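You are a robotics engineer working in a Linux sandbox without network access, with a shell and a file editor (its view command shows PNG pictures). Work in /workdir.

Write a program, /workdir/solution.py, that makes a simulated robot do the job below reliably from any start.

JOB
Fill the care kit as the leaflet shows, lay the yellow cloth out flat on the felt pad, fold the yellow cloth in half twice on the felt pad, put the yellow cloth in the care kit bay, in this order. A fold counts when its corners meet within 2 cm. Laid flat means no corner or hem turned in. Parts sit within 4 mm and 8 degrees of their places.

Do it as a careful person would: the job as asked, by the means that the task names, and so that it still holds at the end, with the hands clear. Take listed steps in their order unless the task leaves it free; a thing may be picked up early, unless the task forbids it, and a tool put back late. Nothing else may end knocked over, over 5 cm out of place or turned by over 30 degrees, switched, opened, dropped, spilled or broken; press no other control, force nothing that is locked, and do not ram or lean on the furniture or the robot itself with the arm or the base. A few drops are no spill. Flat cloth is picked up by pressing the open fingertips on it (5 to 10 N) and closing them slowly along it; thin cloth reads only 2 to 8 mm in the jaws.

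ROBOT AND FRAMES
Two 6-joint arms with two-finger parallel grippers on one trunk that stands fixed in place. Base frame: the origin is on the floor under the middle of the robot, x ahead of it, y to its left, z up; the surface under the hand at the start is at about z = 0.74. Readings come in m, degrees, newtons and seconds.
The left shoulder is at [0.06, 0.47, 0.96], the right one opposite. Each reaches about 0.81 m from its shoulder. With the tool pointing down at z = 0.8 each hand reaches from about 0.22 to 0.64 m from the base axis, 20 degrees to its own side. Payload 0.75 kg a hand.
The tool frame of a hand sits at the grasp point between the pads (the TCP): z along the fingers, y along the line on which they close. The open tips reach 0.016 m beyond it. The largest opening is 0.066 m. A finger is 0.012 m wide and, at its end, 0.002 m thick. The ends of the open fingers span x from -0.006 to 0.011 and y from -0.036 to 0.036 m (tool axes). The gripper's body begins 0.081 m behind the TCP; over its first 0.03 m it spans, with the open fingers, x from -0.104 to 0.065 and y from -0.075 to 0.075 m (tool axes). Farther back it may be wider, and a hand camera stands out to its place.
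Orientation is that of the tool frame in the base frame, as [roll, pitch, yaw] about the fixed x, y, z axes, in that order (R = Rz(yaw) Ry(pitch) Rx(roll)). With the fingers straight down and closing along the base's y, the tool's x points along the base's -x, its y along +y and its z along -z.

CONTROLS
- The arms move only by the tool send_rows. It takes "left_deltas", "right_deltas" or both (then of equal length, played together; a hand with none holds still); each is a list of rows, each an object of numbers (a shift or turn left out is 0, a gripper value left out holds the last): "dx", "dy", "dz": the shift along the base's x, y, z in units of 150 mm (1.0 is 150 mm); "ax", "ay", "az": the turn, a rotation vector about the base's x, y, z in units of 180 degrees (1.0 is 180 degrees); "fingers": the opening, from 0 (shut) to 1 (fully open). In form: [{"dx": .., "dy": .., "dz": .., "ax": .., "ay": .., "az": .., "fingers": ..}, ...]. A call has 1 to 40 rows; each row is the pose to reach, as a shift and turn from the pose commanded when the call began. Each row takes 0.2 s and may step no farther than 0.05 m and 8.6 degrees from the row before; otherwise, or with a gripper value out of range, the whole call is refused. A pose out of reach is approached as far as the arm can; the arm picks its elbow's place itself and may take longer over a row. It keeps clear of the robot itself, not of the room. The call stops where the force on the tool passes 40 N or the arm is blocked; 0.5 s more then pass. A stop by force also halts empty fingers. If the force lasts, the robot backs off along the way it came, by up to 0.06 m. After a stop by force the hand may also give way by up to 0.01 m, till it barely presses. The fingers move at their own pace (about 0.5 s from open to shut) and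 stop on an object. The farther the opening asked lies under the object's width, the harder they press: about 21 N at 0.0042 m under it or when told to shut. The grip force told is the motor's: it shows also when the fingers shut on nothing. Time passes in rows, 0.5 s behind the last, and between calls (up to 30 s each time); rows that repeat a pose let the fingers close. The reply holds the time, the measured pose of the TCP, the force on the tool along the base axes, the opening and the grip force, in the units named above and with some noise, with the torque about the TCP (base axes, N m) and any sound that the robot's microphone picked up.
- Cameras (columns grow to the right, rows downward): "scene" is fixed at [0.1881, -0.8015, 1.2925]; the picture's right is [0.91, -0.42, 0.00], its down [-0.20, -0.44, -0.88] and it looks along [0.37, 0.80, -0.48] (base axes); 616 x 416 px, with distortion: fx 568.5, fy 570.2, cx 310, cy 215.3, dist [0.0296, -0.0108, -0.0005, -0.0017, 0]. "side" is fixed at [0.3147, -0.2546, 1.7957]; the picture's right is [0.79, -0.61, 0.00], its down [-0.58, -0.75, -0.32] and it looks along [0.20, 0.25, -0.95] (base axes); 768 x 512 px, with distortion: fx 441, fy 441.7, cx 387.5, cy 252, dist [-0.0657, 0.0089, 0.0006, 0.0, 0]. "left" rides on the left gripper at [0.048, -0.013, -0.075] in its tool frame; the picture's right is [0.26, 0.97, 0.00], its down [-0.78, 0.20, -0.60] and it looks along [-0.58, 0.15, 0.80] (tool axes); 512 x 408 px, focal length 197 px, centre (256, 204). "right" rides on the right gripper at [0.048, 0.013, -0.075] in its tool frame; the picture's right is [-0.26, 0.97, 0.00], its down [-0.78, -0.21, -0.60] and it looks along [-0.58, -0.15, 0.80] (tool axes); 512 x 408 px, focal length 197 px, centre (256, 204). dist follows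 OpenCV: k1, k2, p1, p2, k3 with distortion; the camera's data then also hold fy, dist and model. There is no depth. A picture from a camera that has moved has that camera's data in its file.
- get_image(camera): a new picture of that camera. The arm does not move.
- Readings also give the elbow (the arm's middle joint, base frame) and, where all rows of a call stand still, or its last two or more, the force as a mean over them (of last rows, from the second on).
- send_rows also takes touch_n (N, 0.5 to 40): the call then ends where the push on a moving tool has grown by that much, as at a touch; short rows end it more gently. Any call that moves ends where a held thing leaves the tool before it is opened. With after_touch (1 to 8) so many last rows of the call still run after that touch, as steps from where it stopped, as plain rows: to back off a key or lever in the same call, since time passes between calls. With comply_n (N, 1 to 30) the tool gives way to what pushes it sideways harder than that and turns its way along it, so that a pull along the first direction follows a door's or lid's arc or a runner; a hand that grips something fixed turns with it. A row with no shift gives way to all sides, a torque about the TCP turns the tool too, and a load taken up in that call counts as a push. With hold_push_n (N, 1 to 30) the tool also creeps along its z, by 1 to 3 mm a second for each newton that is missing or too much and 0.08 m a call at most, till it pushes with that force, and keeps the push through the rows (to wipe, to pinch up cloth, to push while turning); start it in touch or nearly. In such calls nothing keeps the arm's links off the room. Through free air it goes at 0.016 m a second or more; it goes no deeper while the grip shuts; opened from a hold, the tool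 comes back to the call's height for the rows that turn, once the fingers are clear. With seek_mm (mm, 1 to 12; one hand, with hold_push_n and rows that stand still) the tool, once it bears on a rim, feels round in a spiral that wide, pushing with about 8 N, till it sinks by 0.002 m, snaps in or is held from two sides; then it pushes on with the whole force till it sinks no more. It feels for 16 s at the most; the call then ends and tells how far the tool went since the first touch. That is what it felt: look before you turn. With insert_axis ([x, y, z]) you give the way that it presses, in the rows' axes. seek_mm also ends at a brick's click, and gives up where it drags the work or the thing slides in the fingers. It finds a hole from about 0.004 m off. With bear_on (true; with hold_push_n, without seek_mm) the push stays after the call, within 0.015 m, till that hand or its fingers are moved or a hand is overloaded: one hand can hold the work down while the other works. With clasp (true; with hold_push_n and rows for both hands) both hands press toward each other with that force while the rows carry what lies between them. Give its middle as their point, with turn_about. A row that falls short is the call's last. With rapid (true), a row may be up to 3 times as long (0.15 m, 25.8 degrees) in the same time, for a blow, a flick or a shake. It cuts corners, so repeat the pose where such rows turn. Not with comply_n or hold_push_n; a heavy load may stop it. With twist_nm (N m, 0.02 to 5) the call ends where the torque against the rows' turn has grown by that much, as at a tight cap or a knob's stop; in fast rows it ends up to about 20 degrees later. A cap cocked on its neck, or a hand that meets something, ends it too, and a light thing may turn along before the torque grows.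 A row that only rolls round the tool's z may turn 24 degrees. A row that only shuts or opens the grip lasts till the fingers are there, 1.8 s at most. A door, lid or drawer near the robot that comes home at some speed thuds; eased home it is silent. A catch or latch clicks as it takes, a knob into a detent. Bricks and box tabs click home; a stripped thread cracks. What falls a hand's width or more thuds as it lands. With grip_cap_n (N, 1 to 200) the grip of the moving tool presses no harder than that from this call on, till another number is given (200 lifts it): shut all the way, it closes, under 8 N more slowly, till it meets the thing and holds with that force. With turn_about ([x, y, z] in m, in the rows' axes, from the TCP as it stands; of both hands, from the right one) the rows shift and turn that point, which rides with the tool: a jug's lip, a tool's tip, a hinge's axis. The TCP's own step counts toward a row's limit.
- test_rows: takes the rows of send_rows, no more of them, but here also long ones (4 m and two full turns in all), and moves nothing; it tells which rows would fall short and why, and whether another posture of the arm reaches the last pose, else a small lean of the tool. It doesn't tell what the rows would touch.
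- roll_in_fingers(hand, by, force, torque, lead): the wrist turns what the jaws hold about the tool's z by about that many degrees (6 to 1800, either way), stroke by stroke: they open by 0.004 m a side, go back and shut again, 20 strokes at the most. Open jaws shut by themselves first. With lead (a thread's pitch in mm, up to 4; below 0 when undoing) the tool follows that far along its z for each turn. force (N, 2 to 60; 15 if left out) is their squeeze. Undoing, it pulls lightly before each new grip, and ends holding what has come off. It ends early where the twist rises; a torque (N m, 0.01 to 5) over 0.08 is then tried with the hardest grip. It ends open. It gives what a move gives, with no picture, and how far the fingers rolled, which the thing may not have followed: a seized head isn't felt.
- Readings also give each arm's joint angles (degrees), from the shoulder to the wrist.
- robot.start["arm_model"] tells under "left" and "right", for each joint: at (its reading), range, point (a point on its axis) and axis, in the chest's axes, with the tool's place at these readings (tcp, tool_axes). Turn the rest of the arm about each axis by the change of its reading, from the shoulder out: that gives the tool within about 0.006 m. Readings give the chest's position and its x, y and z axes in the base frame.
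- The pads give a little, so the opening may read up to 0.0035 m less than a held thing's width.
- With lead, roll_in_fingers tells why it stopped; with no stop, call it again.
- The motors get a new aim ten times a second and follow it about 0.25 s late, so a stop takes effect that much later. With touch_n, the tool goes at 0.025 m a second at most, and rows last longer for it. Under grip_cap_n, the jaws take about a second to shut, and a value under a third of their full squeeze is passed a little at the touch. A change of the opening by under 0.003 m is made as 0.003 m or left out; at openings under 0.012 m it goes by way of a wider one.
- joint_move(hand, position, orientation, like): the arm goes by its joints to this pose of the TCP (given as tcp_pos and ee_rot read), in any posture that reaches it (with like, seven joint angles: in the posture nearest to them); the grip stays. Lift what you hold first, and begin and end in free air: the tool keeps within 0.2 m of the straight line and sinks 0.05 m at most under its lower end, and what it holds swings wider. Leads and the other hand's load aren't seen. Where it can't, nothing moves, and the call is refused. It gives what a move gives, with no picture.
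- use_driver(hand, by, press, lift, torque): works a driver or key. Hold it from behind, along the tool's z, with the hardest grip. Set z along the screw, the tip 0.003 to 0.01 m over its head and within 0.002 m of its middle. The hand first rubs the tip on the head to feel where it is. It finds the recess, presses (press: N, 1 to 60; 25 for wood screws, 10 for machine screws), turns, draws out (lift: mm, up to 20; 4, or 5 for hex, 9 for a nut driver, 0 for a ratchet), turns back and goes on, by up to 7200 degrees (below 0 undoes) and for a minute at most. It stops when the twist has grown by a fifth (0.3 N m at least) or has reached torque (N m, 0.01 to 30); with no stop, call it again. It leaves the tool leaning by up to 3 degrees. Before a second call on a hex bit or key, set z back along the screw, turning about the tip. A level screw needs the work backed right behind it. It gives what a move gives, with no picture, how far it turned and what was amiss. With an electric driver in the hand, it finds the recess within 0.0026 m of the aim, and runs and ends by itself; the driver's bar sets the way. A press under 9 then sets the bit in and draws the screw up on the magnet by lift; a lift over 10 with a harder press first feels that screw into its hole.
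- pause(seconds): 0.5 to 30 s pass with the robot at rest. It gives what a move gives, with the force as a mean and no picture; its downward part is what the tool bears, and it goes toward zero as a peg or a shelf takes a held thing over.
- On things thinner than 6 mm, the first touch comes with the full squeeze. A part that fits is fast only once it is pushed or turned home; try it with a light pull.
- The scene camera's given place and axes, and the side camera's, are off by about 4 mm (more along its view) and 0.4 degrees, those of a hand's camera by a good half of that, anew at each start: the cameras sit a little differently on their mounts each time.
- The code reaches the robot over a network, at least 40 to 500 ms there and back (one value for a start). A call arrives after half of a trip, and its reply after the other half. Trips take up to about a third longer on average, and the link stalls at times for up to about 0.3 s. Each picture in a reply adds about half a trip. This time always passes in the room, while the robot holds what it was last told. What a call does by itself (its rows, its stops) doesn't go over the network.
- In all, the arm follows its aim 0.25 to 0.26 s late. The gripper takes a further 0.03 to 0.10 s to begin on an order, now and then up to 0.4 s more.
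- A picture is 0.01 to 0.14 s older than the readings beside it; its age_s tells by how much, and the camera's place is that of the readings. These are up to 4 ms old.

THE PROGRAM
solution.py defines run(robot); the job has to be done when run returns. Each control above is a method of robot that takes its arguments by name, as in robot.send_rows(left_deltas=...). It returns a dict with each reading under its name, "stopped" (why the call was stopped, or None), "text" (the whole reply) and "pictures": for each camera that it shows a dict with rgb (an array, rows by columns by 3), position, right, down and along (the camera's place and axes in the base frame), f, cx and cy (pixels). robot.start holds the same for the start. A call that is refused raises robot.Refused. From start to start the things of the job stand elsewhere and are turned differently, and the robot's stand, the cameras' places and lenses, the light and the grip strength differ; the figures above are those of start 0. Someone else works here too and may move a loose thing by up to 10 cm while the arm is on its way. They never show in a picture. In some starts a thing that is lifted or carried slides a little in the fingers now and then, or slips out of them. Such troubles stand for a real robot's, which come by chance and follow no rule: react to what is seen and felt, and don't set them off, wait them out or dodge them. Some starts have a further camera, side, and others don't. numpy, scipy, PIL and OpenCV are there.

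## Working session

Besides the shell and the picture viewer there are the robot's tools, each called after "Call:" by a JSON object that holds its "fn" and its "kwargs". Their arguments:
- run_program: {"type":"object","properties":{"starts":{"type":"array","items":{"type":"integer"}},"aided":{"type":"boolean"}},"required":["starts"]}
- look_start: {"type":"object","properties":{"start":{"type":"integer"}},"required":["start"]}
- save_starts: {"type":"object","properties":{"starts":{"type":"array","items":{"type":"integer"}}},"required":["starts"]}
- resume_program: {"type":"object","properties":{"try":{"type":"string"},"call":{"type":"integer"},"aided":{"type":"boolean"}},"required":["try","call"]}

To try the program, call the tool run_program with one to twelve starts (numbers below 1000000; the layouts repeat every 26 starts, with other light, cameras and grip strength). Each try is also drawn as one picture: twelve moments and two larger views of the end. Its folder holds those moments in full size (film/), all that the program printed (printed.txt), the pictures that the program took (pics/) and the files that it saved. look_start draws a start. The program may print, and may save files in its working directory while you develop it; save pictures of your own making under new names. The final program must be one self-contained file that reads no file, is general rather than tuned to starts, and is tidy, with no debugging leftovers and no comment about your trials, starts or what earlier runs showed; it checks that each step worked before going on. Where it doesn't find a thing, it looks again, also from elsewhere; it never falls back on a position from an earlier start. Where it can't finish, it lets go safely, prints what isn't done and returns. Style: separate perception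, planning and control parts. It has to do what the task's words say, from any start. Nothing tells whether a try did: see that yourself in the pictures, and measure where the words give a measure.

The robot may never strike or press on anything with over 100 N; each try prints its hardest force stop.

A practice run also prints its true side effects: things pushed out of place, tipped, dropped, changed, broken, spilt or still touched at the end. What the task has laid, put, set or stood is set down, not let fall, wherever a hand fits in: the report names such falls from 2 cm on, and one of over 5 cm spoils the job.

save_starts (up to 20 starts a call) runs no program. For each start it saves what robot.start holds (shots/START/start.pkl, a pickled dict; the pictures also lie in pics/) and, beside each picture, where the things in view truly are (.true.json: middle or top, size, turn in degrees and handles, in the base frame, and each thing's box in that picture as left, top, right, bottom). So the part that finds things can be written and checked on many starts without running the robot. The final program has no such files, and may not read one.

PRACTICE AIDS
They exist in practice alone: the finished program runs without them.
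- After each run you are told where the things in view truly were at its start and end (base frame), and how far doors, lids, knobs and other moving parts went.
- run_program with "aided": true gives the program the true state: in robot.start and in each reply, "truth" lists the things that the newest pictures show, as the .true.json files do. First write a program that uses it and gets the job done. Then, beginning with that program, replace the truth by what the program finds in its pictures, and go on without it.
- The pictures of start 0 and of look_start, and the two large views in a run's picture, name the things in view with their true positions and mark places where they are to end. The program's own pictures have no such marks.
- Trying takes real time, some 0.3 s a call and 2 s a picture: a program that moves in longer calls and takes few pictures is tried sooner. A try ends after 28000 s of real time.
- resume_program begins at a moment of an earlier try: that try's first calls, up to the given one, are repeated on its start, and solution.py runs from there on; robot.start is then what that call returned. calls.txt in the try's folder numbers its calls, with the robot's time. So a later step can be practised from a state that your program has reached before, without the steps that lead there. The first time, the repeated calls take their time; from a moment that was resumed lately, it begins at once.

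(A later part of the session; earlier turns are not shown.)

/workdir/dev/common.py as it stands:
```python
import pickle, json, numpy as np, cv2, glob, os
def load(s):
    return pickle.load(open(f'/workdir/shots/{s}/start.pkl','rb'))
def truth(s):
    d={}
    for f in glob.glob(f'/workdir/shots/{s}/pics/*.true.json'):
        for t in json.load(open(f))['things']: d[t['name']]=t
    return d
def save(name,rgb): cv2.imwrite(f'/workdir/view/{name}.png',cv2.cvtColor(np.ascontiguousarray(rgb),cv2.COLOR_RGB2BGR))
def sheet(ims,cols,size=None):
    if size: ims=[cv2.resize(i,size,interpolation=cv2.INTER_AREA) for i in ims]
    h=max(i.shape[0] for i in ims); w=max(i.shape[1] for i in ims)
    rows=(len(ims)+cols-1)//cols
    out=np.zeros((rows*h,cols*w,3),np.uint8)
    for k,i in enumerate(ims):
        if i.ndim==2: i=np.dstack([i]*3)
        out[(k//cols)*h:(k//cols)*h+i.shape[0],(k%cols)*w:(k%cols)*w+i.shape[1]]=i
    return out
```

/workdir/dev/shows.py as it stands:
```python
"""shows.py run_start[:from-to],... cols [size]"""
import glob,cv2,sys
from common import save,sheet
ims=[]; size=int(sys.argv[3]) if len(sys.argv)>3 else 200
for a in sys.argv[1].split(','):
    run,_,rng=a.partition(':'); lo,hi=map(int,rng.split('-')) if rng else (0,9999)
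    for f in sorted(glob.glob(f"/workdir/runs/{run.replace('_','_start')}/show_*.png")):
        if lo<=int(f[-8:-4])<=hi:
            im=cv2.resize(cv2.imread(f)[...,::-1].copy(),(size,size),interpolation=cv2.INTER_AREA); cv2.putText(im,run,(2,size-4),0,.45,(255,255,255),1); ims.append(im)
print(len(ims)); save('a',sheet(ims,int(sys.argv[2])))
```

Call:
{"fn": "run_program", "kwargs": {"starts": [105,106,107,109,110,112,113,114,115,117,120,121], "aided": true}}

```text
start 105: the program ran to its end; ended at 505 s after 309 calls; force stops 0; side effects: none; picture: runs/142_start105/film.png
truly, at the start (base frame, m): care kit tray middle [0.507, -0.142, 0.753], turned -90.0 degrees; small oil bottle middle [0.735, -0.321, 0.783], turned -107.0 degrees; beeswax tin middle [0.68, -0.426, 0.752], turned -116.0 degrees; round wax dauber middle [0.59, -0.329, 0.776], turned -96.0 degrees; cork rubbing block middle [0.611, -0.442, 0.756], turned -103.0 degrees; cream filler stick middle [0.459, -0.397, 0.774], turned -86.0 degrees; orange filler stick middle [0.497, -0.344, 0.774], turned -86.0 degrees; red filler stick middle [0.501, -0.394, 0.774], turned -86.0 degrees; black filler stick middle [0.455, -0.347, 0.774], turned -86.0 degrees; yellow cloth middle [0.54, 0.19, 0.763], its own corners [[0.505, 0.179, 0.744], [0.56, 0.109, 0.744], [0.48, 0.16, 0.769], [0.612, 0.282, 0.748]], 20% lying open; felt pad top [0.555, 0.165, 0.743], turned -90.0 degrees; care kit bay top [0.453, -0.143, 0.746], turned -90.0 degrees
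truly, at the end (base frame, m): care kit tray middle [0.454, -0.13, 0.753], turned -90.0 degrees; small oil bottle middle [0.735, -0.321, 0.783], turned -107.0 degrees; beeswax tin middle [0.68, -0.426, 0.752], turned -116.0 degrees; round wax dauber middle [0.59, -0.329, 0.776], turned -96.0 degrees; cork rubbing block middle [0.611, -0.442, 0.756], turned -103.0 degrees; cream filler stick middle [0.459, -0.397, 0.774], turned -86.0 degrees; orange filler stick middle [0.497, -0.344, 0.774], turned -86.0 degrees; red filler stick middle [0.501, -0.394, 0.774], turned -86.0 degrees; black filler stick middle [0.455, -0.347, 0.774], turned -86.0 degrees; yellow cloth middle [0.444, -0.159, 0.76], its own corners [[0.409, -0.228, 0.788], [0.396, -0.217, 0.776], [0.407, -0.228, 0.77], [0.42, -0.231, 0.775]], 21% lying open; felt pad top [0.555, 0.165, 0.743], turned -90.0 degrees; care kit bay top [0.4, -0.13, 0.746], turned -90.0 degrees; wax stick block middle [0.478, -0.37, 0.749], turned -86.0 degrees
missing False stage 2 True
real 1227 sim 504.9 calls 309 pics 68

start 106: the program ran to its end; ended at 315 s after 160 calls; force stops 0; side effects: ck cloth is still touched; picture: runs/142_start106/film.png
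truly, at the start (base frame, m): care kit tray middle [0.493, -0.066, 0.753], turned -86.0 degrees; small oil bottle middle [0.761, -0.21, 0.783], turned -106.0 degrees; beeswax tin middle [0.686, -0.246, 0.752], turned -94.0 degrees; round wax dauber middle [0.613, -0.239, 0.776], turned -73.0 degrees; cork rubbing block middle [0.578, -0.328, 0.756], turned -51.0 degrees; cream filler stick middle [0.425, -0.289, 0.774], turned -64.0 degrees; orange filler stick middle [0.44, -0.225, 0.774], turned -64.0 degrees; red filler stick middle [0.462, -0.27, 0.774], turned -64.0 degrees; black filler stick middle [0.403, -0.244, 0.774], turned -64.0 degrees; yellow cloth middle [0.54, 0.29, 0.763], its own corners [[0.505, 0.279, 0.744], [0.56, 0.209, 0.744], [0.48, 0.26, 0.769], [0.612, 0.382, 0.748]], 20% lying open; care kit bay top [0.439, -0.07, 0.746], turned -86.0 degrees; orange pocket tape middle [0.248, -1.06, 0.753], turned -90.0 degrees; blue marking crayon middle [0.31, -1.07, 0.748], turned -90.0 degrees
truly, at the end (base frame, m): care kit tray middle [0.493, -0.066, 0.753], turned -86.0 degrees; small oil bottle middle [0.761, -0.21, 0.783], turned -106.0 degrees; beeswax tin middle [0.686, -0.246, 0.752], turned -94.0 degrees; round wax dauber middle [0.613, -0.239, 0.776], turned -73.0 degrees; cork rubbing block middle [0.578, -0.328, 0.756], turned -51.0 degrees; cream filler stick middle [0.425, -0.289, 0.774], turned -64.0 degrees; orange filler stick middle [0.44, -0.225, 0.774], turned -64.0 degrees; red filler stick middle [0.462, -0.27, 0.774], turned -64.0 degrees; black filler stick middle [0.403, -0.244, 0.774], turned -64.0 degrees; yellow cloth middle [0.452, 0.145, 0.759], its own corners [[0.558, 0.092, 0.75], [0.433, 0.017, 0.747],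 [0.351, 0.101, 0.759], [0.458, 0.297, 0.818]], 54% lying open; felt pad top [0.555, 0.265, 0.743], turned -90.0 degrees; care kit bay top [0.439, -0.07, 0.746], turned -86.0 degrees; wax stick block middle [0.433, -0.257, 0.749], turned -64.0 degrees; leaflet middle [0.848, 0.083, 0.873], turned -95.0 degrees
missing False stage None False
time up
real 936 sim 314.6 calls 160 pics 28

start 107: the program ran to its end; ended at 358 s after 211 calls; force stops 0; side effects: none; picture: runs/142_start107/film.png
truly, at the start (base frame, m): care kit tray middle [0.575, 0.036, 0.753], turned -89.0 degrees; small oil bottle middle [0.692, -0.1, 0.783], turned -89.0 degrees; beeswax tin middle [0.664, -0.164, 0.752], turned -72.0 degrees; round wax dauber middle [0.494, -0.096, 0.776], turned -114.0 degrees; cork rubbing block middle [0.558, -0.234, 0.756], turned -62.0 degrees; cream filler stick middle [0.345, -0.166, 0.774], turned -97.0 degrees; orange filler stick middle [0.392, -0.121, 0.774], turned -97.0 degrees; red filler stick middle [0.387, -0.171, 0.774], turned -97.0 degrees; black filler stick middle [0.351, -0.116, 0.774], turned -97.0 degrees; yellow cloth middle [0.539, 0.39, 0.763], its own corners [[0.505, 0.379, 0.744], [0.56, 0.309, 0.744], [0.48, 0.36, 0.769], [0.612, 0.482, 0.748]], 20% lying open; felt pad top [0.555, 0.365, 0.743], turned -90.0 degrees; care kit bay top [0.521, 0.035, 0.746], turned -89.0 degrees; blue marking crayon middle [0.31, -0.97, 0.748], turned -90.0 degrees; orange pocket tape middle [0.248, -0.96, 0.753], turned -90.0 degrees; red pocket level middle [0.36, -1.01, 0.755], turned -90.0 degrees; yellow zigzag rule middle [0.415, -1.01, 0.751], turned -90.0 degrees
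truly, at the end (base frame, m): care kit tray middle [0.575, 0.036, 0.753], turned -89.0 degrees; small oil bottle middle [0.692, -0.1, 0.783], turned -89.0 degrees; beeswax tin middle [0.664, -0.164, 0.752], turned -72.0 degrees; round wax dauber middle [0.494, -0.096, 0.776], turned -114.0 degrees; cork rubbing block middle [0.558, -0.234, 0.756], turned -62.0 degrees; cream filler stick middle [0.345, -0.166, 0.774], turned -97.0 degrees; orange filler stick middle [0.392, -0.121, 0.774], turned -97.0 degrees; red filler stick middle [0.387, -0.171, 0.774], turned -97.0 degrees; black filler stick middle [0.351, -0.116, 0.774], turned -97.0 degrees; yellow cloth middle [0.559, 0.349, 0.745], its own corners [[0.66, 0.186, 0.753], [0.721, 0.455, 0.744], [0.452, 0.504, 0.749], [0.397, 0.242, 0.745]], 98% lying open; felt pad top [0.555, 0.365, 0.743], turned -90.0 degrees; care kit bay top [0.521, 0.035, 0.746], turned -89.0 degrees; wax stick block middle [0.369, -0.143, 0.749], turned -97.0 degrees; leaflet middle [0.856, 0.24, 0.873], turned -90.0 degrees
missing False stage None False
time up
real 903 sim 358.4 calls 211 pics 49

start 109: the program ran to its end; ended at 461 s after 272 calls; force stops 0; side effects: none; picture: runs/142_start109/film.png
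truly, at the start (base frame, m): care kit tray middle [0.518, -0.095, 0.753], turned -93.0 degrees; small oil bottle middle [0.682, -0.248, 0.783], turned -70.0 degrees; beeswax tin middle [0.628, -0.343, 0.752], turned -80.0 degrees; round wax dauber middle [0.541, -0.276, 0.776], turned -91.0 degrees; cork rubbing block middle [0.523, -0.351, 0.756], turned -86.0 degrees; cream filler stick middle [0.42, -0.332, 0.774], turned -96.0 degrees; orange filler stick middle [0.466, -0.286, 0.774], turned -96.0 degrees; red filler stick middle [0.461, -0.336, 0.774], turned -96.0 degrees; black filler stick middle [0.425, -0.282, 0.774], turned -96.0 degrees; yellow cloth middle [0.54, 0.24, 0.763], its own corners [[0.505, 0.229, 0.744], [0.56, 0.159, 0.744], [0.48, 0.21, 0.769], [0.612, 0.332, 0.748]], 20% lying open; felt pad top [0.555, 0.215, 0.743], turned -90.0 degrees; care kit bay top [0.464, -0.092, 0.746], turned -93.0 degrees; wax stick block middle [0.443, -0.309, 0.749], turned -96.0 degrees
truly, at the end (base frame, m): care kit tray middle [0.518, -0.095, 0.753], turned -93.0 degrees; small oil bottle middle [0.682, -0.248, 0.783], turned -70.0 degrees; beeswax tin middle [0.628, -0.343, 0.752], turned -80.0 degrees; round wax dauber middle [0.541, -0.276, 0.776], turned -91.0 degrees; cork rubbing block middle [0.523, -0.351, 0.756], turned -86.0 degrees; cream filler stick middle [0.42, -0.332, 0.774], turned -96.0 degrees; orange filler stick middle [0.466, -0.286, 0.774], turned -96.0 degrees; red filler stick middle [0.461, -0.336, 0.774], turned -96.0 degrees; black filler stick middle [0.425, -0.282, 0.774], turned -96.0 degrees; yellow cloth middle [0.476, 0.129, 0.75], its own corners [[0.416, 0.07, 0.757], [0.42, 0.055, 0.751], [0.409, 0.069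, 0.746], [0.414, 0.06, 0.745]], 25% lying open; felt pad top [0.555, 0.215, 0.743], turned -90.0 degrees; care kit bay top [0.464, -0.092, 0.746], turned -93.0 degrees; wax stick block middle [0.443, -0.309, 0.749], turned -96.0 degrees; leaflet middle [0.844, 0.111, 0.873], turned -91.0 degrees
missing False stage 1 False
time up
real 1294 sim 460.5 calls 272 pics 50

start 110: the program ran to its end; ended at 334 s after 169 calls; force stops 0; side effects: none; picture: runs/142_start110/film.png
truly, at the start (base frame, m): care kit tray middle [0.545, -0.154, 0.753], turned -90.0 degrees; small oil bottle middle [0.753, -0.283, 0.783], turned -113.0 degrees; beeswax tin middle [0.691, -0.365, 0.752], turned -61.0 degrees; round wax dauber middle [0.595, -0.332, 0.776], turned -106.0 degrees; cork rubbing block middle [0.56, -0.396, 0.756], turned -77.0 degrees; cream filler stick middle [0.454, -0.367, 0.774], turned -66.0 degrees; orange filler stick middle [0.472, -0.304, 0.774], turned -66.0 degrees; red filler stick middle [0.492, -0.349, 0.774], turned -66.0 degrees; black filler stick middle [0.434, -0.321, 0.774], turned -66.0 degrees; yellow cloth middle [0.539, 0.19, 0.763], its own corners [[0.505, 0.179, 0.744], [0.56, 0.109, 0.744], [0.48, 0.16, 0.769], [0.612, 0.282, 0.748]], 20% lying open; felt pad top [0.555, 0.165, 0.743], turned -90.0 degrees; care kit bay top [0.491, -0.154, 0.746], turned -90.0 degrees; wax stick block middle [0.463, -0.335, 0.749], turned -66.0 degrees
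truly, at the end (base frame, m): care kit tray middle [0.545, -0.154, 0.753], turned -90.0 degrees; small oil bottle middle [0.753, -0.283, 0.783], turned -113.0 degrees; beeswax tin middle [0.691, -0.365, 0.752], turned -61.0 degrees; round wax dauber middle [0.595, -0.332, 0.776], turned -106.0 degrees; cork rubbing block middle [0.56, -0.396, 0.756], turned -77.0 degrees; cream filler stick middle [0.454, -0.367, 0.774], turned -66.0 degrees; orange filler stick middle [0.472, -0.304, 0.774], turned -66.0 degrees; red filler stick middle [0.492, -0.349, 0.774], turned -66.0 degrees; black filler stick middle [0.434, -0.321, 0.774], turned -66.0 degrees; yellow cloth middle [0.388, 0.168, 0.747], its own corners [[0.357, 0.248, 0.754], [0.46, 0.263, 0.744], [0.55, 0.089, 0.747], [0.292, 0.008, 0.741]], 73% lying open; felt pad top [0.555, 0.165, 0.743], turned -90.0 degrees; care kit bay top [0.491, -0.154, 0.746], turned -90.0 degrees; wax stick block middle [0.463, -0.335, 0.749], turned -66.0 degrees
missing False stage None False
time up
real 917 sim 333.5 calls 169 pics 29

start 112: the program ran to its end; ended at 313 s after 159 calls; force stops 0; side effects: ck cloth is still touched; picture: runs/142_start112/film.png
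truly, at the start (base frame, m): care kit tray middle [0.501, -0.068, 0.753], turned -88.0 degrees; small oil bottle middle [0.675, -0.223, 0.783], turned -107.0 degrees; beeswax tin middle [0.674, -0.323, 0.752], turned -101.0 degrees; round wax dauber middle [0.491, -0.203, 0.776], turned -105.0 degrees; cork rubbing block middle [0.581, -0.309, 0.756], turned -119.0 degrees; cream filler stick middle [0.392, -0.267, 0.774], turned -87.0 degrees; orange filler stick middle [0.432, -0.215, 0.774], turned -87.0 degrees; red filler stick middle [0.434, -0.265, 0.774], turned -87.0 degrees; black filler stick middle [0.39, -0.217, 0.774], turned -87.0 degrees; yellow cloth middle [0.54, 0.29, 0.763], its own corners [[0.505, 0.279, 0.744], [0.56, 0.209, 0.744], [0.48, 0.26, 0.769], [0.612, 0.382, 0.748]], 20% lying open; felt pad top [0.555, 0.265, 0.743], turned -90.0 degrees; care kit bay top [0.447, -0.07, 0.746], turned -88.0 degrees; wax stick block middle [0.412, -0.241, 0.749], turned -87.0 degrees
truly, at the end (base frame, m): care kit tray middle [0.501, -0.068, 0.753], turned -88.0 degrees; small oil bottle middle [0.675, -0.223, 0.783], turned -107.0 degrees; beeswax tin middle [0.674, -0.323, 0.752], turned -101.0 degrees; round wax dauber middle [0.491, -0.203, 0.776], turned -105.0 degrees; cork rubbing block middle [0.581, -0.309, 0.756], turned -119.0 degrees; cream filler stick middle [0.392, -0.267, 0.774], turned -87.0 degrees; orange filler stick middle [0.432, -0.215, 0.774], turned -87.0 degrees; red filler stick middle [0.434, -0.265, 0.774], turned -87.0 degrees; black filler stick middle [0.39, -0.217, 0.774], turned -87.0 degrees; yellow cloth middle [0.52, 0.129, 0.758], its own corners [[0.453, 0.046, 0.753], [0.687, 0.035, 0.741], [0.42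, 0.061, 0.768], [0.439, 0.296, 0.78]], 44% lying open; felt pad top [0.555, 0.265, 0.743], turned -90.0 degrees; wax stick block middle [0.412, -0.241, 0.749], turned -87.0 degrees; leaflet middle [0.85, 0.197, 0.873], turned -91.0 degrees
missing False stage None False
time up
real 980 sim 312.6 calls 159 pics 28

start 113: the program ran to its end; ended at 341 s after 185 calls; force stops 0; side effects: none; picture: runs/142_start113/film.png
truly, at the start (base frame, m): care kit tray middle [0.492, 0.053, 0.753], turned -93.0 degrees; small oil bottle middle [0.648, -0.123, 0.783], turned -64.0 degrees; beeswax tin middle [0.634, -0.238, 0.752], turned -118.0 degrees; round wax dauber middle [0.506, -0.122, 0.776], turned -83.0 degrees; cork rubbing block middle [0.54, -0.239, 0.756], turned -57.0 degrees; cream filler stick middle [0.368, -0.146, 0.774], turned -93.0 degrees; orange filler stick middle [0.413, -0.099, 0.774], turned -93.0 degrees; red filler stick middle [0.41, -0.148, 0.774], turned -93.0 degrees; black filler stick middle [0.371, -0.096, 0.774], turned -93.0 degrees; yellow cloth middle [0.54, 0.39, 0.763], its own corners [[0.505, 0.379, 0.744], [0.56, 0.309, 0.744], [0.48, 0.36, 0.769], [0.612, 0.482, 0.748]], 20% lying open; care kit bay top [0.438, 0.056, 0.746], turned -93.0 degrees; wax stick block middle [0.391, -0.122, 0.749], turned -93.0 degrees
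truly, at the end (base frame, m): care kit tray middle [0.492, 0.053, 0.753], turned -93.0 degrees; small oil bottle middle [0.648, -0.123, 0.783], turned -64.0 degrees; beeswax tin middle [0.634, -0.238, 0.752], turned -118.0 degrees; round wax dauber middle [0.506, -0.122, 0.776], turned -83.0 degrees; cork rubbing block middle [0.54, -0.239, 0.756], turned -57.0 degrees; cream filler stick middle [0.368, -0.146, 0.774], turned -93.0 degrees; orange filler stick middle [0.413, -0.099, 0.774], turned -93.0 degrees; red filler stick middle [0.41, -0.148, 0.774], turned -93.0 degrees; black filler stick middle [0.371, -0.096, 0.774], turned -93.0 degrees; yellow cloth middle [0.414, 0.227, 0.748], its own corners [[0.498, 0.064, 0.752], [0.548, 0.289, 0.744], [0.322, 0.393, 0.745], [0.257, 0.128, 0.741]], 91% lying open; felt pad top [0.555, 0.365, 0.743], turned -90.0 degrees; care kit bay top [0.438, 0.056, 0.746], turned -93.0 degrees; wax stick block middle [0.391, -0.122, 0.749], turned -93.0 degrees
missing False stage None False
time up
real 948 sim 341.1 calls 185 pics 32

start 114: the program ran to its end; ended at 355 s after 166 calls; force stops 0; side effects: ck cloth is still touched; picture: runs/142_start114/film.png
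truly, at the start (base frame, m): care kit tray middle [0.482, -0.046, 0.753], turned -92.0 degrees; small oil bottle middle [0.753, -0.198, 0.783], turned -123.0 degrees; beeswax tin middle [0.671, -0.272, 0.752], turned -58.0 degrees; round wax dauber middle [0.525, -0.186, 0.776], turned -69.0 degrees; cork rubbing block middle [0.596, -0.218, 0.756], turned -68.0 degrees; cream filler stick middle [0.421, -0.313, 0.774], turned -56.0 degrees; orange filler stick middle [0.428, -0.248, 0.774], turned -56.0 degrees; red filler stick middle [0.456, -0.289, 0.774], turned -56.0 degrees; black filler stick middle [0.393, -0.271, 0.774], turned -56.0 degrees; yellow cloth middle [0.54, 0.29, 0.763], its own corners [[0.505, 0.279, 0.744], [0.56, 0.209, 0.744], [0.48, 0.26, 0.769], [0.612, 0.382, 0.748]], 20% lying open; felt pad top [0.555, 0.265, 0.743], turned -90.0 degrees; care kit bay top [0.428, -0.044, 0.746], turned -92.0 degrees; blue marking crayon middle [0.31, -1.07, 0.748], turned -90.0 degrees; yellow zigzag rule middle [0.415, -1.11, 0.751], turned -90.0 degrees; red pocket level middle [0.36, -1.11, 0.755], turned -90.0 degrees; fitted tool tray middle [0.56, -1.11, 0.747], turned -90.0 degrees
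truly, at the end (base frame, m): care kit tray middle [0.482, -0.046, 0.753], turned -92.0 degrees; small oil bottle middle [0.753, -0.198, 0.783], turned -123.0 degrees; beeswax tin middle [0.671, -0.272, 0.752], turned -58.0 degrees; round wax dauber middle [0.525, -0.186, 0.776], turned -69.0 degrees; cork rubbing block middle [0.596, -0.218, 0.756], turned -68.0 degrees; cream filler stick middle [0.421, -0.313, 0.774], turned -56.0 degrees; orange filler stick middle [0.428, -0.248, 0.774], turned -56.0 degrees; red filler stick middle [0.456, -0.289, 0.774], turned -56.0 degrees; black filler stick middle [0.393, -0.271, 0.774], turned -56.0 degrees; yellow cloth middle [0.344, 0.217, 0.778], its own corners [[0.366, 0.298, 0.785], [0.3, 0.1, 0.745], [0.415, 0.231, 0.799], [0.391, 0.235, 0.786]], 20% lying open; felt pad top [0.555, 0.265, 0.743], turned -90.0 degrees; care kit bay top [0.428, -0.044, 0.746], turned -92.0 degrees; wax stick block middle [0.424, -0.28, 0.749], turned -56.0 degrees
missing False stage None False
time up
real 1055 sim 354.9 calls 166 pics 30

start 115: the program ran to its end; ended at 340 s after 152 calls; force stops 0; side effects: none; picture: runs/142_start115/film.png
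truly, at the start (base frame, m): care kit tray middle [0.507, -0.124, 0.753], turned -88.0 degrees; small oil bottle middle [0.729, -0.255, 0.783], turned -68.0 degrees; beeswax tin middle [0.698, -0.339, 0.752], turned -65.0 degrees; round wax dauber middle [0.627, -0.285, 0.776], turned -69.0 degrees; cork rubbing block middle [0.563, -0.384, 0.756], turned -99.0 degrees; cream filler stick middle [0.447, -0.338, 0.774], turned -111.0 degrees; orange filler stick middle [0.504, -0.306, 0.774], turned -111.0 degrees; red filler stick middle [0.486, -0.353, 0.774], turned -111.0 degrees; black filler stick middle [0.464, -0.291, 0.774], turned -111.0 degrees; yellow cloth middle [0.539, 0.24, 0.763], its own corners [[0.505, 0.229, 0.744], [0.56, 0.159, 0.744], [0.48, 0.21, 0.769], [0.612, 0.332, 0.748]], 20% lying open; felt pad top [0.555, 0.215, 0.743], turned -90.0 degrees; care kit bay top [0.453, -0.126, 0.746], turned -88.0 degrees; orange pocket tape middle [0.248, -1.11, 0.753], turned -90.0 degrees; blue marking crayon middle [0.31, -1.12, 0.748], turned -90.0 degrees
truly, at the end (base frame, m): care kit tray middle [0.507, -0.124, 0.753], turned -88.0 degrees; small oil bottle middle [0.729, -0.255, 0.783], turned -68.0 degrees; beeswax tin middle [0.698, -0.339, 0.752], turned -65.0 degrees; round wax dauber middle [0.627, -0.285, 0.776], turned -69.0 degrees; cork rubbing block middle [0.563, -0.384, 0.756], turned -99.0 degrees; cream filler stick middle [0.447, -0.338, 0.774], turned -111.0 degrees; orange filler stick middle [0.504, -0.306, 0.774], turned -111.0 degrees; red filler stick middle [0.486, -0.353, 0.774], turned -111.0 degrees; black filler stick middle [0.464, -0.291, 0.774], turned -111.0 degrees; yellow cloth middle [0.407, 0.136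, 0.747], its own corners [[0.329, 0.238, 0.741], [0.537, 0.257, 0.751], [0.522, 0.04, 0.744], [0.333, 0.043, 0.741]], 74% lying open; felt pad top [0.555, 0.215, 0.743], turned -90.0 degrees; care kit bay top [0.453, -0.126, 0.746], turned -88.0 degrees; wax stick block middle [0.475, -0.322, 0.749], turned -111.0 degrees
missing False stage None False
time up
real 953 sim 339.4 calls 152 pics 28

start 117: the program ran to its end; ended at 353 s after 166 calls; force stops 1, the hardest at 40 N; side effects: ck cloth is still touched; picture: runs/142_start117/film.png
truly, at the start (base frame, m): care kit tray middle [0.561, -0.123, 0.753], turned -91.0 degrees; small oil bottle middle [0.792, -0.271, 0.783], turned -71.0 degrees; beeswax tin middle [0.707, -0.3, 0.752], turned -73.0 degrees; round wax dauber middle [0.603, -0.283, 0.776], turned -112.0 degrees; cork rubbing block middle [0.562, -0.363, 0.756], turned -119.0 degrees; cream filler stick middle [0.415, -0.337, 0.774], turned -74.0 degrees; orange filler stick middle [0.441, -0.277, 0.774], turned -74.0 degrees; red filler stick middle [0.455, -0.325, 0.774], turned -74.0 degrees; black filler stick middle [0.401, -0.289, 0.774], turned -74.0 degrees; yellow cloth middle [0.59, 0.24, 0.763], its own corners [[0.555, 0.229, 0.744], [0.61, 0.159, 0.744], [0.53, 0.21, 0.769], [0.662, 0.332, 0.748]], 20% lying open; felt pad top [0.605, 0.215, 0.743], turned -90.0 degrees; care kit bay top [0.507, -0.122, 0.746], turned -91.0 degrees
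truly, at the end (base frame, m): care kit tray middle [0.561, -0.123, 0.753], turned -91.0 degrees; small oil bottle middle [0.792, -0.271, 0.783], turned -71.0 degrees; beeswax tin middle [0.707, -0.3, 0.752], turned -73.0 degrees; round wax dauber middle [0.603, -0.283, 0.776], turned -112.0 degrees; cork rubbing block middle [0.562, -0.363, 0.756], turned -119.0 degrees; cream filler stick middle [0.415, -0.337, 0.774], turned -74.0 degrees; orange filler stick middle [0.441, -0.277, 0.774], turned -74.0 degrees; red filler stick middle [0.455, -0.325, 0.774], turned -74.0 degrees; black filler stick middle [0.401, -0.289, 0.774], turned -74.0 degrees; yellow cloth middle [0.372, 0.241, 0.831], its own corners [[0.333, 0.283, 0.891], [0.333, 0.281, 0.863], [0.334, 0.139, 0.769], [0.321, 0.255, 0.788]], 16% lying open; felt pad top [0.605, 0.215, 0.743], turned -90.0 degrees; care kit bay top [0.507, -0.122, 0.746], turned -91.0 degrees
missing False stage None False
time up
real 985 sim 352.4 calls 166 pics 31

start 120: the program ran to its end; ended at 407 s after 249 calls; force stops 0; side effects: none; picture: runs/142_start120/film.png
truly, at the start (base frame, m): care kit tray middle [0.515, -0.061, 0.753], turned -85.0 degrees; small oil bottle middle [0.727, -0.144, 0.783], turned -94.0 degrees; beeswax tin middle [0.652, -0.327, 0.752], turned -58.0 degrees; round wax dauber middle [0.558, -0.222, 0.776], turned -66.0 degrees; cork rubbing block middle [0.557, -0.338, 0.756], turned -73.0 degrees; cream filler stick middle [0.39, -0.269, 0.774], turned -114.0 degrees; orange filler stick middle [0.448, -0.24, 0.774], turned -114.0 degrees; red filler stick middle [0.428, -0.286, 0.774], turned -114.0 degrees; black filler stick middle [0.41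, -0.223, 0.774], turned -114.0 degrees; yellow cloth middle [0.539, 0.29, 0.763], its own corners [[0.505, 0.279, 0.744], [0.56, 0.209, 0.744], [0.48, 0.26, 0.769], [0.612, 0.382, 0.748]], 20% lying open; felt pad top [0.555, 0.265, 0.743], turned -90.0 degrees; care kit bay top [0.461, -0.066, 0.746], turned -85.0 degrees; wax stick block middle [0.419, -0.255, 0.749], turned -114.0 degrees
truly, at the end (base frame, m): care kit tray middle [0.515, -0.061, 0.753], turned -85.0 degrees; small oil bottle middle [0.727, -0.144, 0.783], turned -94.0 degrees; beeswax tin middle [0.652, -0.327, 0.752], turned -58.0 degrees; round wax dauber middle [0.558, -0.222, 0.776], turned -66.0 degrees; cork rubbing block middle [0.557, -0.338, 0.756], turned -73.0 degrees; cream filler stick middle [0.39, -0.269, 0.774], turned -114.0 degrees; orange filler stick middle [0.448, -0.24, 0.774], turned -114.0 degrees; red filler stick middle [0.428, -0.286, 0.774], turned -114.0 degrees; black filler stick middle [0.41, -0.223, 0.774], turned -114.0 degrees; yellow cloth middle [0.472, -0.074, 0.753], its own corners [[0.402, -0.136, 0.754], [0.395, -0.125, 0.759], [0.417, -0.139, 0.747], [0.413, -0.143, 0.748]], 26% lying open; felt pad top [0.555, 0.265, 0.743], turned -90.0 degrees; care kit bay top [0.461, -0.066, 0.746], turned -85.0 degrees; wax stick block middle [0.419, -0.255, 0.749], turned -114.0 degrees
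missing False stage 2 True
real 1074 sim 407.0 calls 249 pics 56

start 121: the program ran to its end; ended at 338 s after 157 calls; force stops 0; side effects: ck cloth is still touched; picture: runs/142_start121/film.png
truly, at the start (base frame, m): care kit tray middle [0.528, -0.158, 0.753], turned -97.0 degrees; small oil bottle middle [0.71, -0.352, 0.783], turned -119.0 degrees; beeswax tin middle [0.655, -0.426, 0.752], turned -109.0 degrees; round wax dauber middle [0.542, -0.326, 0.776], turned -91.0 degrees; cork rubbing block middle [0.59, -0.444, 0.756], turned -100.0 degrees; cream filler stick middle [0.435, -0.408, 0.774], turned -88.0 degrees; orange filler stick middle [0.475, -0.357, 0.774], turned -88.0 degrees; red filler stick middle [0.477, -0.407, 0.774], turned -88.0 degrees; black filler stick middle [0.433, -0.358, 0.774], turned -88.0 degrees; yellow cloth middle [0.54, 0.19, 0.763], its own corners [[0.505, 0.179, 0.744], [0.56, 0.109, 0.744], [0.48, 0.16, 0.769], [0.612, 0.282, 0.748]], 20% lying open; felt pad top [0.555, 0.165, 0.743], turned -90.0 degrees; care kit bay top [0.474, -0.152, 0.746], turned -97.0 degrees; wax stick block middle [0.455, -0.382, 0.749], turned -88.0 degrees
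truly, at the end (base frame, m): care kit tray middle [0.528, -0.158, 0.753], turned -97.0 degrees; small oil bottle middle [0.71, -0.352, 0.783], turned -119.0 degrees; beeswax tin middle [0.655, -0.426, 0.752], turned -109.0 degrees; round wax dauber middle [0.542, -0.326, 0.776], turned -91.0 degrees; cork rubbing block middle [0.59, -0.444, 0.756], turned -100.0 degrees; cream filler stick middle [0.435, -0.408, 0.774], turned -88.0 degrees; orange filler stick middle [0.475, -0.357, 0.774], turned -88.0 degrees; red filler stick middle [0.477, -0.407, 0.774], turned -88.0 degrees; black filler stick middle [0.433, -0.358, 0.774], turned -88.0 degrees; yellow cloth middle [0.484, 0.131, 0.76], its own corners [[0.477, 0.289, 0.791], [0.576, 0.073, 0.756], [0.432, 0.036, 0.745], [0.36, 0.088, 0.784]], 51% lying open; felt pad top [0.555, 0.165, 0.743], turned -90.0 degrees; care kit bay top [0.474, -0.152, 0.746], turned -97.0 degrees
missing False stage None False
time up
real 959 sim 338.0 calls 157 pics 28
```

```bash
cd /workdir; R=$(ls runs | sort | tail -1 | cut -c1-3); echo $R; python dev/cs.py $R
```

```text
142
== 105 <0.21> 42:lo 0.5 Fa 56:apex F 75:nb T 95:flat <0.97> 111:mend rub <0.89> 124:mend <0.99> 137:slide <0.98> 149:mend <1.00> 162:fold_once <0.51 6,13,277> 232:fold_again <0.26 7,11,18> 263:stow <0.25 15,20,31> 285:stow <0.23 14,17,28> DONE 500.3 (
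== 106 <0.20> 42:lo 0.6 T 56:apex T 79:flat <0.70> 102:lo 0.6 T 115:apex F 138:nb T 158:flat TIME (0.54, 
== 107 <0.20> 40:lo 3.2 Fa 54:apex F 74:nb T 94:flat <0.96> 110:mend 110:slide <0.97> 124:mend rub <0.85> 141:mend <0.98> 157:slide <0.98> 171:slide <0.97> 184:mend <0.97> 199:mend TIME (0.98, 
== 109 <0.20> 41:lo 2.1 Fa 55:apex !the cloth is not in the fingers <0.27 84,99,257> 76:lo 0.7 T 91:apex F 113:nb T 134:flat <0.97> 150:slide <0.97> 165:fold_once <0.50 6,6,275> 241:fold_again TIME (0.25, 
== 110 <0.21> 41:lo !the cloth is not in the fingers <0.21 45,65,133> 57:lo 1.7 Fa 2.3 Fa 3.5 Fa 81:apex F 102:nb F 120:flat <0.77> 155:flat TIME (0.73, 
== 112 <0.20> 41:lo 0.6 T 55:apex T 78:flat <0.73> 100:lo 1.1 Fa 114:apex F 134:nb T 157:flat TIME (0.45, 
== 113 <0.20> 40:lo 1.6 Fa 55:apex F 75:nb F !the corner is no longer where it was <0.56> 110:lo 2.5 Fa 124:apex F 142:nb F 171:flat TIME (0.91, 
== 114 <0.20> 41:lo 0.5 Fa 55:apex F 78:nb F 96:flat <0.37 99,142,252> 120:lo 0.7 Fa 0.8 Fa 0.6 Fa 145:apex F 164:nb TIME (0.2, [
== 115 <0.20> !the cloth is not in the fingers <0.20 37,90,175> 55:lo !the cloth is not in the fingers <0.18 50,50,89> 70:lo 1.6 Fa 1.0 Fa 2.1 Fa 96:apex F 115:nb F 138:flat TIME (0.74, 
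== 117 <0.20> 42:lo 0.9 Fa 64:apex F 83:nb F 101:flat <0.72> 127:lo inf Fa FORCE !stopped (right hand): the force on the <0.29 55,90,235> 150:lo 0.2 Fa 164:apex TIME (0.16, 
== 120 <0.20> 40:lo 0.5 T 54:apex F 76:nb T 97:flat <0.96> 112:slide <0.97> 127:slide <0.98> 137:fold_once <0.51 10,12,278> 189:fold_again <0.26 8,8,18> 219:stow <0.27 6,14,29> 240:stow !the cloth is out of reach <0.26 6,14,29> 243:stow !the cloth is out of reach <0.26 6,14,29> DONE 402.8 (
== 121 <0.21> 42:lo 0.7 T 56:apex T 78:flat <0.63> 101:lo 1.2 Fa 115:apex F 135:nb T 155:flat TIME (0.51, 
```

```bash
cd /workdir/dev; python shows.py 142_106:40-102,142_112:40-100,142_121:40-101,142_114:40-120,142_110:55-200,142_115:70-200 9 200
```

```text
24
```

View /workdir/view/a.png

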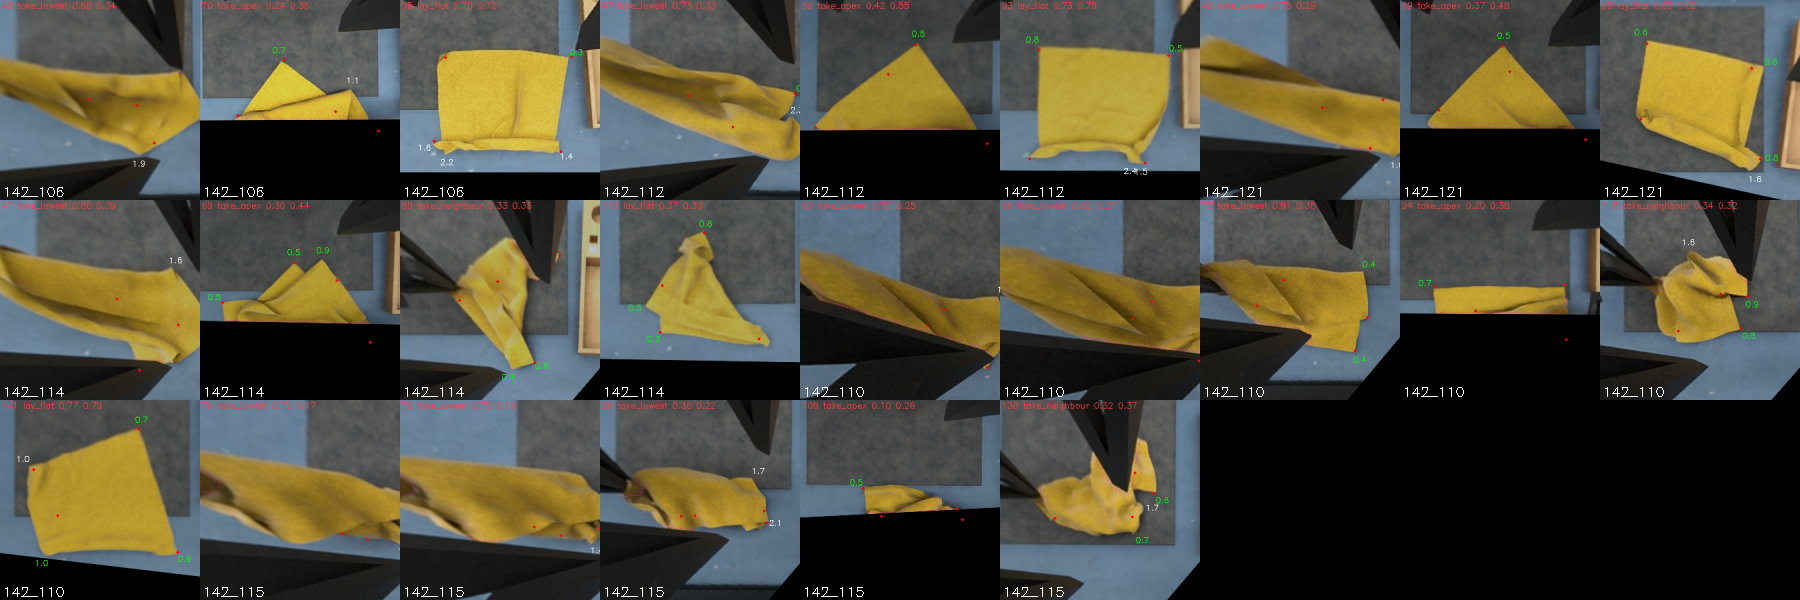

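```bash
cd /workdir; for s in 105 120; do echo == $s; sed -n '/fold_again/,$p' runs/142_start$s/log.txt | grep -v "^   reg\|^lane" | cut -c1-230; done; cat dev/raw.py | head -20
```

```text
== 105
[232] t=393 fold_again
  choose 0.0 [[29.0, 36.0, 98.0, 5.0, 44.0, 28.0]]
  felt 1.6 2.0
  scoop left [1.4 7.2] [1.2 3.4 0.8] gap 0.0077
  lifted 0.0072 [0, 0, 0, 0, 0, 0, 0, 0, 0, 0, 1, 1]
  snap [[447.0, 202.0, 784.0], [379.0, -470.0, 983.0]] [[408, 205, 797], [411, 211, 801], [410, -1, 746], [412, 12, 746]] 0.0072 0.0166
  choose 2.0 [[58.0, 64.0, 42.0, -25.0, 60.0, 66.0]]
  pic [458.0, -25.0, 811.0] [[420, 8, 761], [418, 19, 768], [410, -1, 745], [413, 6, 746]] 0.0401
  choose 0.0 [[53.0, 62.0, 44.0, -1.0, 72.0, 17.0]]
  pic [432.0, 28.0, 748.0] [[422, 3, 754], [415, 16, 753], [410, -1, 745], [413, 5, 746]] 0.0617
ck 260
shape 0.264 [149. 142.] [139, 140, 141, 141] 0.98 [0.4, 0.5, 0.9, 0.4] [[0, -1], [127, 1], [132, 128], [-9, 124]] (0.27, [[0, 0, 0], [-9, 13, -2], [-12, -3, -9], [-9, 3, -7]], [7, 11, 12, 15, 16, 18])
[263] t=440 stow
  stow right [ 0.028  0.182 -0.003] 92
  choose 1.3 [[55.0, 66.0, 41.0, -18.0, 53.0, 63.0]]
  felt 2.2 3.9
  scoop right [ 1.  12.6] [ 4.3 -3.2  4.4] gap 0.007
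  lifted 0.0036
  snap [[413.0, 98.0, 1002.0], [484.0, 38.0, 768.0]] [[446, 22, 799], [429, 27, 801], [440, 6, 763], [442, 16, 769]] 0.066 0.0036
  pic [484.0, 38.0, 768.0] [[446, 22, 799], [429, 27, 801], [440, 6, 763], [442, 16, 769]] 0.0036
  snap [[413.0, 98.0, 1002.0], [458.0, -181.0, 759.0]] [[424, -195, 793], [410, -196, 797], [418, -214, 754], [423, -204, 760]] 0.066 0.0036
  pic [458.0, -181.0, 759.0] [[424, -195, 793], [410, -196, 797], [418, -214, 754], [423, -204, 760]] 0.0036
ck 281
shape 0.252 [144. 148.] [144, 130, 140, 124] 0.92 [2.6, 0.6, 0.5, 0.3] [[-17, 9], [109, 38], [69, 162], [-42, 125]] (0.23, [[0, 0, 0], [-17, 9, -7], [-8, 6, -25], [7, 6, -26]], [15, 20, 20, 27, 28, 31])
[285] t=472 stow
  stow right [-0.001 -0.026  0.   ] 106
  choose 0.0 [[34.0, 43.0, 84.0, 10.0, 51.0, 12.0]]
  felt -0.9 3.9
  scoop right [ 2.7 14.3] [ 2.  -0.   2.9] gap 0.005
  lifted 0.0048
  snap [[381.0, 470.0, 982.0], [451.0, -165.0, 769.0]] [[398, -187, 811], [389, -186, 793], [418, -206, 781], [425, -205, 784]] 0.066 0.0048
  pic [451.0, -165.0, 769.0] [[398, -187, 811], [389, -186, 793], [418, -206, 781], [425, -205, 784]] 0.0048
  snap [[381.0, 470.0, 982.0], [454.0, -182.0, 756.0]] [[400, -207, 791], [392, -191, 785], [421, -220, 769], [418, -216, 769]] 0.066 0.0048
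  pic [454.0, -182.0, 756.0] [[400, -207, 791], [392, -191, 785], [421, -220, 769], [418, -216, 769]] 0.0048
ck 303
shape 0.232 [137. 142.] [108, 139, 134, 138] 0.93 [3.0, 0.6, 0.5, 0.4] [[13, 0], [106, 23], [76, 159], [-31, 116]] (0.21, [[0, 0, 0], [-13, 11, -12], [-2, 0, -18], [11, -3, -13]], [14, 17, 17, 18, 21, 28])
DONE 500.3 (0.21, [[0, 0, 0], [-13, 11, -12], [-2, 0, -18], [11, -3, -13]], [14, 17, 17, 18, 21, 28])
PARTS [([165, -253, -12], 0, 0), ([110, -298, -17], 0, 0), ([20, -139, -12], 0, 0), ([93, -256, -12], 0, -13), ([-63, -341, -6], 0, 4), ([-25, -261, -6], 0, 4), ([-21, -284, -6], 0, 4), ([-67, -210, -6], 0, 4)]
ck 309
== 120
[189] t=321 fold_again
  choose 0.0 [[14.0, 32.0, 106.0, 6.0, 41.0, 11.0]]
  felt 1.7 2.0
  scoop left [1.5 7.3] [2.9 4.5 1.8] gap 0.0032
  lifted 0.0029 [0, 0, 0, 0, 0, 0, 0, 0, 0, 1, 1, 1]
  snap [[455.0, 299.0, 783.0], [379.0, -470.0, 983.0]] [[412, 302, 810], [422, 327, 781], [416, 102, 744], [423, 106, 753]] 0.0029 0.0156
  choose 0.0 [[45.0, 59.0, 49.0, -0.0, 72.0, 46.0]]
  pic [459.0, 71.0, 808.0] [[417, 108, 754], [415, 120, 768], [416, 102, 744], [423, 103, 747]] 0.0399
  choose 0.0 [[46.0, 47.0, 74.0, -0.0, 59.0, 9.0]]
  pic [433.0, 120.0, 749.0] [[417, 108, 749], [411, 112, 757], [416, 102, 744], [423, 103, 747]] 0.0619
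ck 216
shape 0.259 [146. 142.] [136, 133, 144, 139] 0.98 [1.0, 0.8, 0.9, 0.4] [[1, -5], [130, -3], [129, 129], [-2, 124]] (0.27, [[0, 0, 0], [-6, 4, 8], [-1, -6, -5], [6, -5, -2]], [8, 8, 8, 11, 17, 18])
[219] t=366 stow
  stow left [ 0.038  0.206 -0.003] 91
  choose 0.0 [[42.0, 60.0, 50.0, -6.0, 76.0, 44.0]]
  felt 3.4 3.9
  scoop left [ 2.2 13.8] [ 0.1 -5.5  1.9] gap 0.0046
  lifted 0.0043
  snap [[482.0, 132.0, 764.0], [379.0, -471.0, 983.0]] [[416, 121, 783], [409, 123, 783], [433, 110, 765], [434, 108, 767]] 0.0043 0.0156
  pic [482.0, 132.0, 764.0] [[415, 120, 783], [409, 123, 783], [432, 110, 765], [434, 108, 767]] 0.0043
  snap [[463.0, -114.0, 760.0], [379.0, -471.0, 984.0]] [[402, -127, 771], [399, -124, 764], [421, -137, 754], [426, -140, 758]] 0.0043 0.0156
  pic [463.0, -114.0, 760.0] [[401, -127, 771], [398, -124, 764], [421, -137, 754], [426, -140, 758]] 0.0043
ck 236
shape 0.267 [159. 145.] [120, 137, 151, 146] 0.91 [2.6, 0.7, 0.5, 0.2] [[3, -8], [119, -15], [141, 121], [12, 119]] (0.26, [[0, 0, 0], [-7, 11, 5], [15, -3, -7], [11, -7, -6]], [6, 14, 14, 17, 28, 29])
[240] t=397 stow
  stow left [ 0.017 -0.039  0.   ] 86
MISHAP the cloth is out of reach
[240] t=397 put_down
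ck 241
shape 0.264 [155. 146.] [117, 137, 151, 146] 0.91 [2.6, 0.3, 0.6, 0.3] [[4, -8], [117, -15], [140, 120], [12, 120]] (0.26, [[0, 0, 0], [-7, 11, 5], [15, -3, -7], [11, -7, -6]], [6, 14, 14, 17, 28, 29])
[243] t=400 stow
  stow left [ 0.018 -0.039  0.   ] 85
MISHAP the cloth is out of reach
[243] t=400 put_down
ck 244
shape 0.263 [156. 146.] [139, 134, 151, 132] 0.91 [2.2, 0.5, 0.7, 0.3] [[-5, -1], [118, -13], [140, 119], [12, 120]] (0.26, [[0, 0, 0], [-7, 11, 5], [15, -3, -7], [11, -7, -6]], [6, 14, 14, 17, 28, 29])
DONE 402.8 (0.26, [[0, 0, 0], [-7, 11, 5], [15, -3, -7], [11, -7, -6]], [6, 14, 14, 17, 28, 29])
PARTS [([88, -163, -12], 0, 0), ([-3, -279, -17], 0, 0), ([-87, -104, -12], 0, 0), ([-46, -224, -12], 0, 12), ([-211, -270, -6], 0, -29), ([-150, -219, -6], 0, -29), ([-174, -237, -6], 0, -29), ([-187, -145, -6], 0, -29)]
ck 249
"""raw pictures by call number or tag: raw.py run sel,sel cols [width]"""
import sys; from common import *
runs=sorted(glob.glob('/workdir/runs/*'))[-1:] if sys.argv[1]=='last' else sum([sorted(glob.glob(f"/workdir/runs/{r}"+("" if "start" in r else "*"))) for r in sys.argv[1].split(',')],[])
w=int(sys.argv[4]) if len(sys.argv)>4 else 400; ims=[]
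for r in runs:
  for e in pickle.load(open(r+'/log.pkl','rb'))['log']:
    if str(e['n']) in sys.argv[2].split(',') or e['tag'] in sys.argv[2].split(','):
        im=e['pic']['rgb']
        if os.environ.get('CROP'): im=eval('im['+os.environ['CROP']+']')
        im=cv2.resize(im,(w,w*im.shape[0]//im.shape[1]),interpolation=cv2.INTER_AREA); cv2.putText(im,f"{os.path.basename(r).replace('start','')} {e['n']} {e['cam']} {e['tag']}",(4,14),0,.45,(255,0,0),1); ims.append(im)
h=max(i.shape[0] for i in ims); ims=[np.pad(i,((0,h-i.shape[0]),(0,0),(0,0))) for i in ims]
b=sheet(ims,int(sys.argv[3]))
if os.environ.get('ADD'):
    a=cv2.imread('/workdir/view/a.png')[...,::-1]; b=np.vstack([np.pad(i,((0,0),(0,max(a.shape[1],b.shape[1])-i.shape[1]),(0,0))) for i in (a,b)])
save('a',b)
```

```bash
cd /workdir/dev; cat > t70.py <<'EOF'
from common import *
ims=[]
for s,a in (('105',250),('120',208)):
  for e in pickle.load(open(f'/workdir/runs/142_start{s}/log.pkl','rb'))['log']:
    if e['n']>=a and e['cam']!='scene' and e['tag'] in('snap','stow','fold_again'):
        im=e['pic']['rgb'].copy(); im=cv2.resize(im[:330,40:480],(352,264),interpolation=cv2.INTER_AREA); cv2.putText(im,f"{s} {e['n']} {e['cam']} {e['tag']}",(4,14),0,.45,(255,0,0),1); ims.append(im)
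print(len(ims)); save('a',sheet(ims[:20],5))
EOF
PYTHONPATH=.:$PYTHONPATH python t70.py
```

```text
19
```

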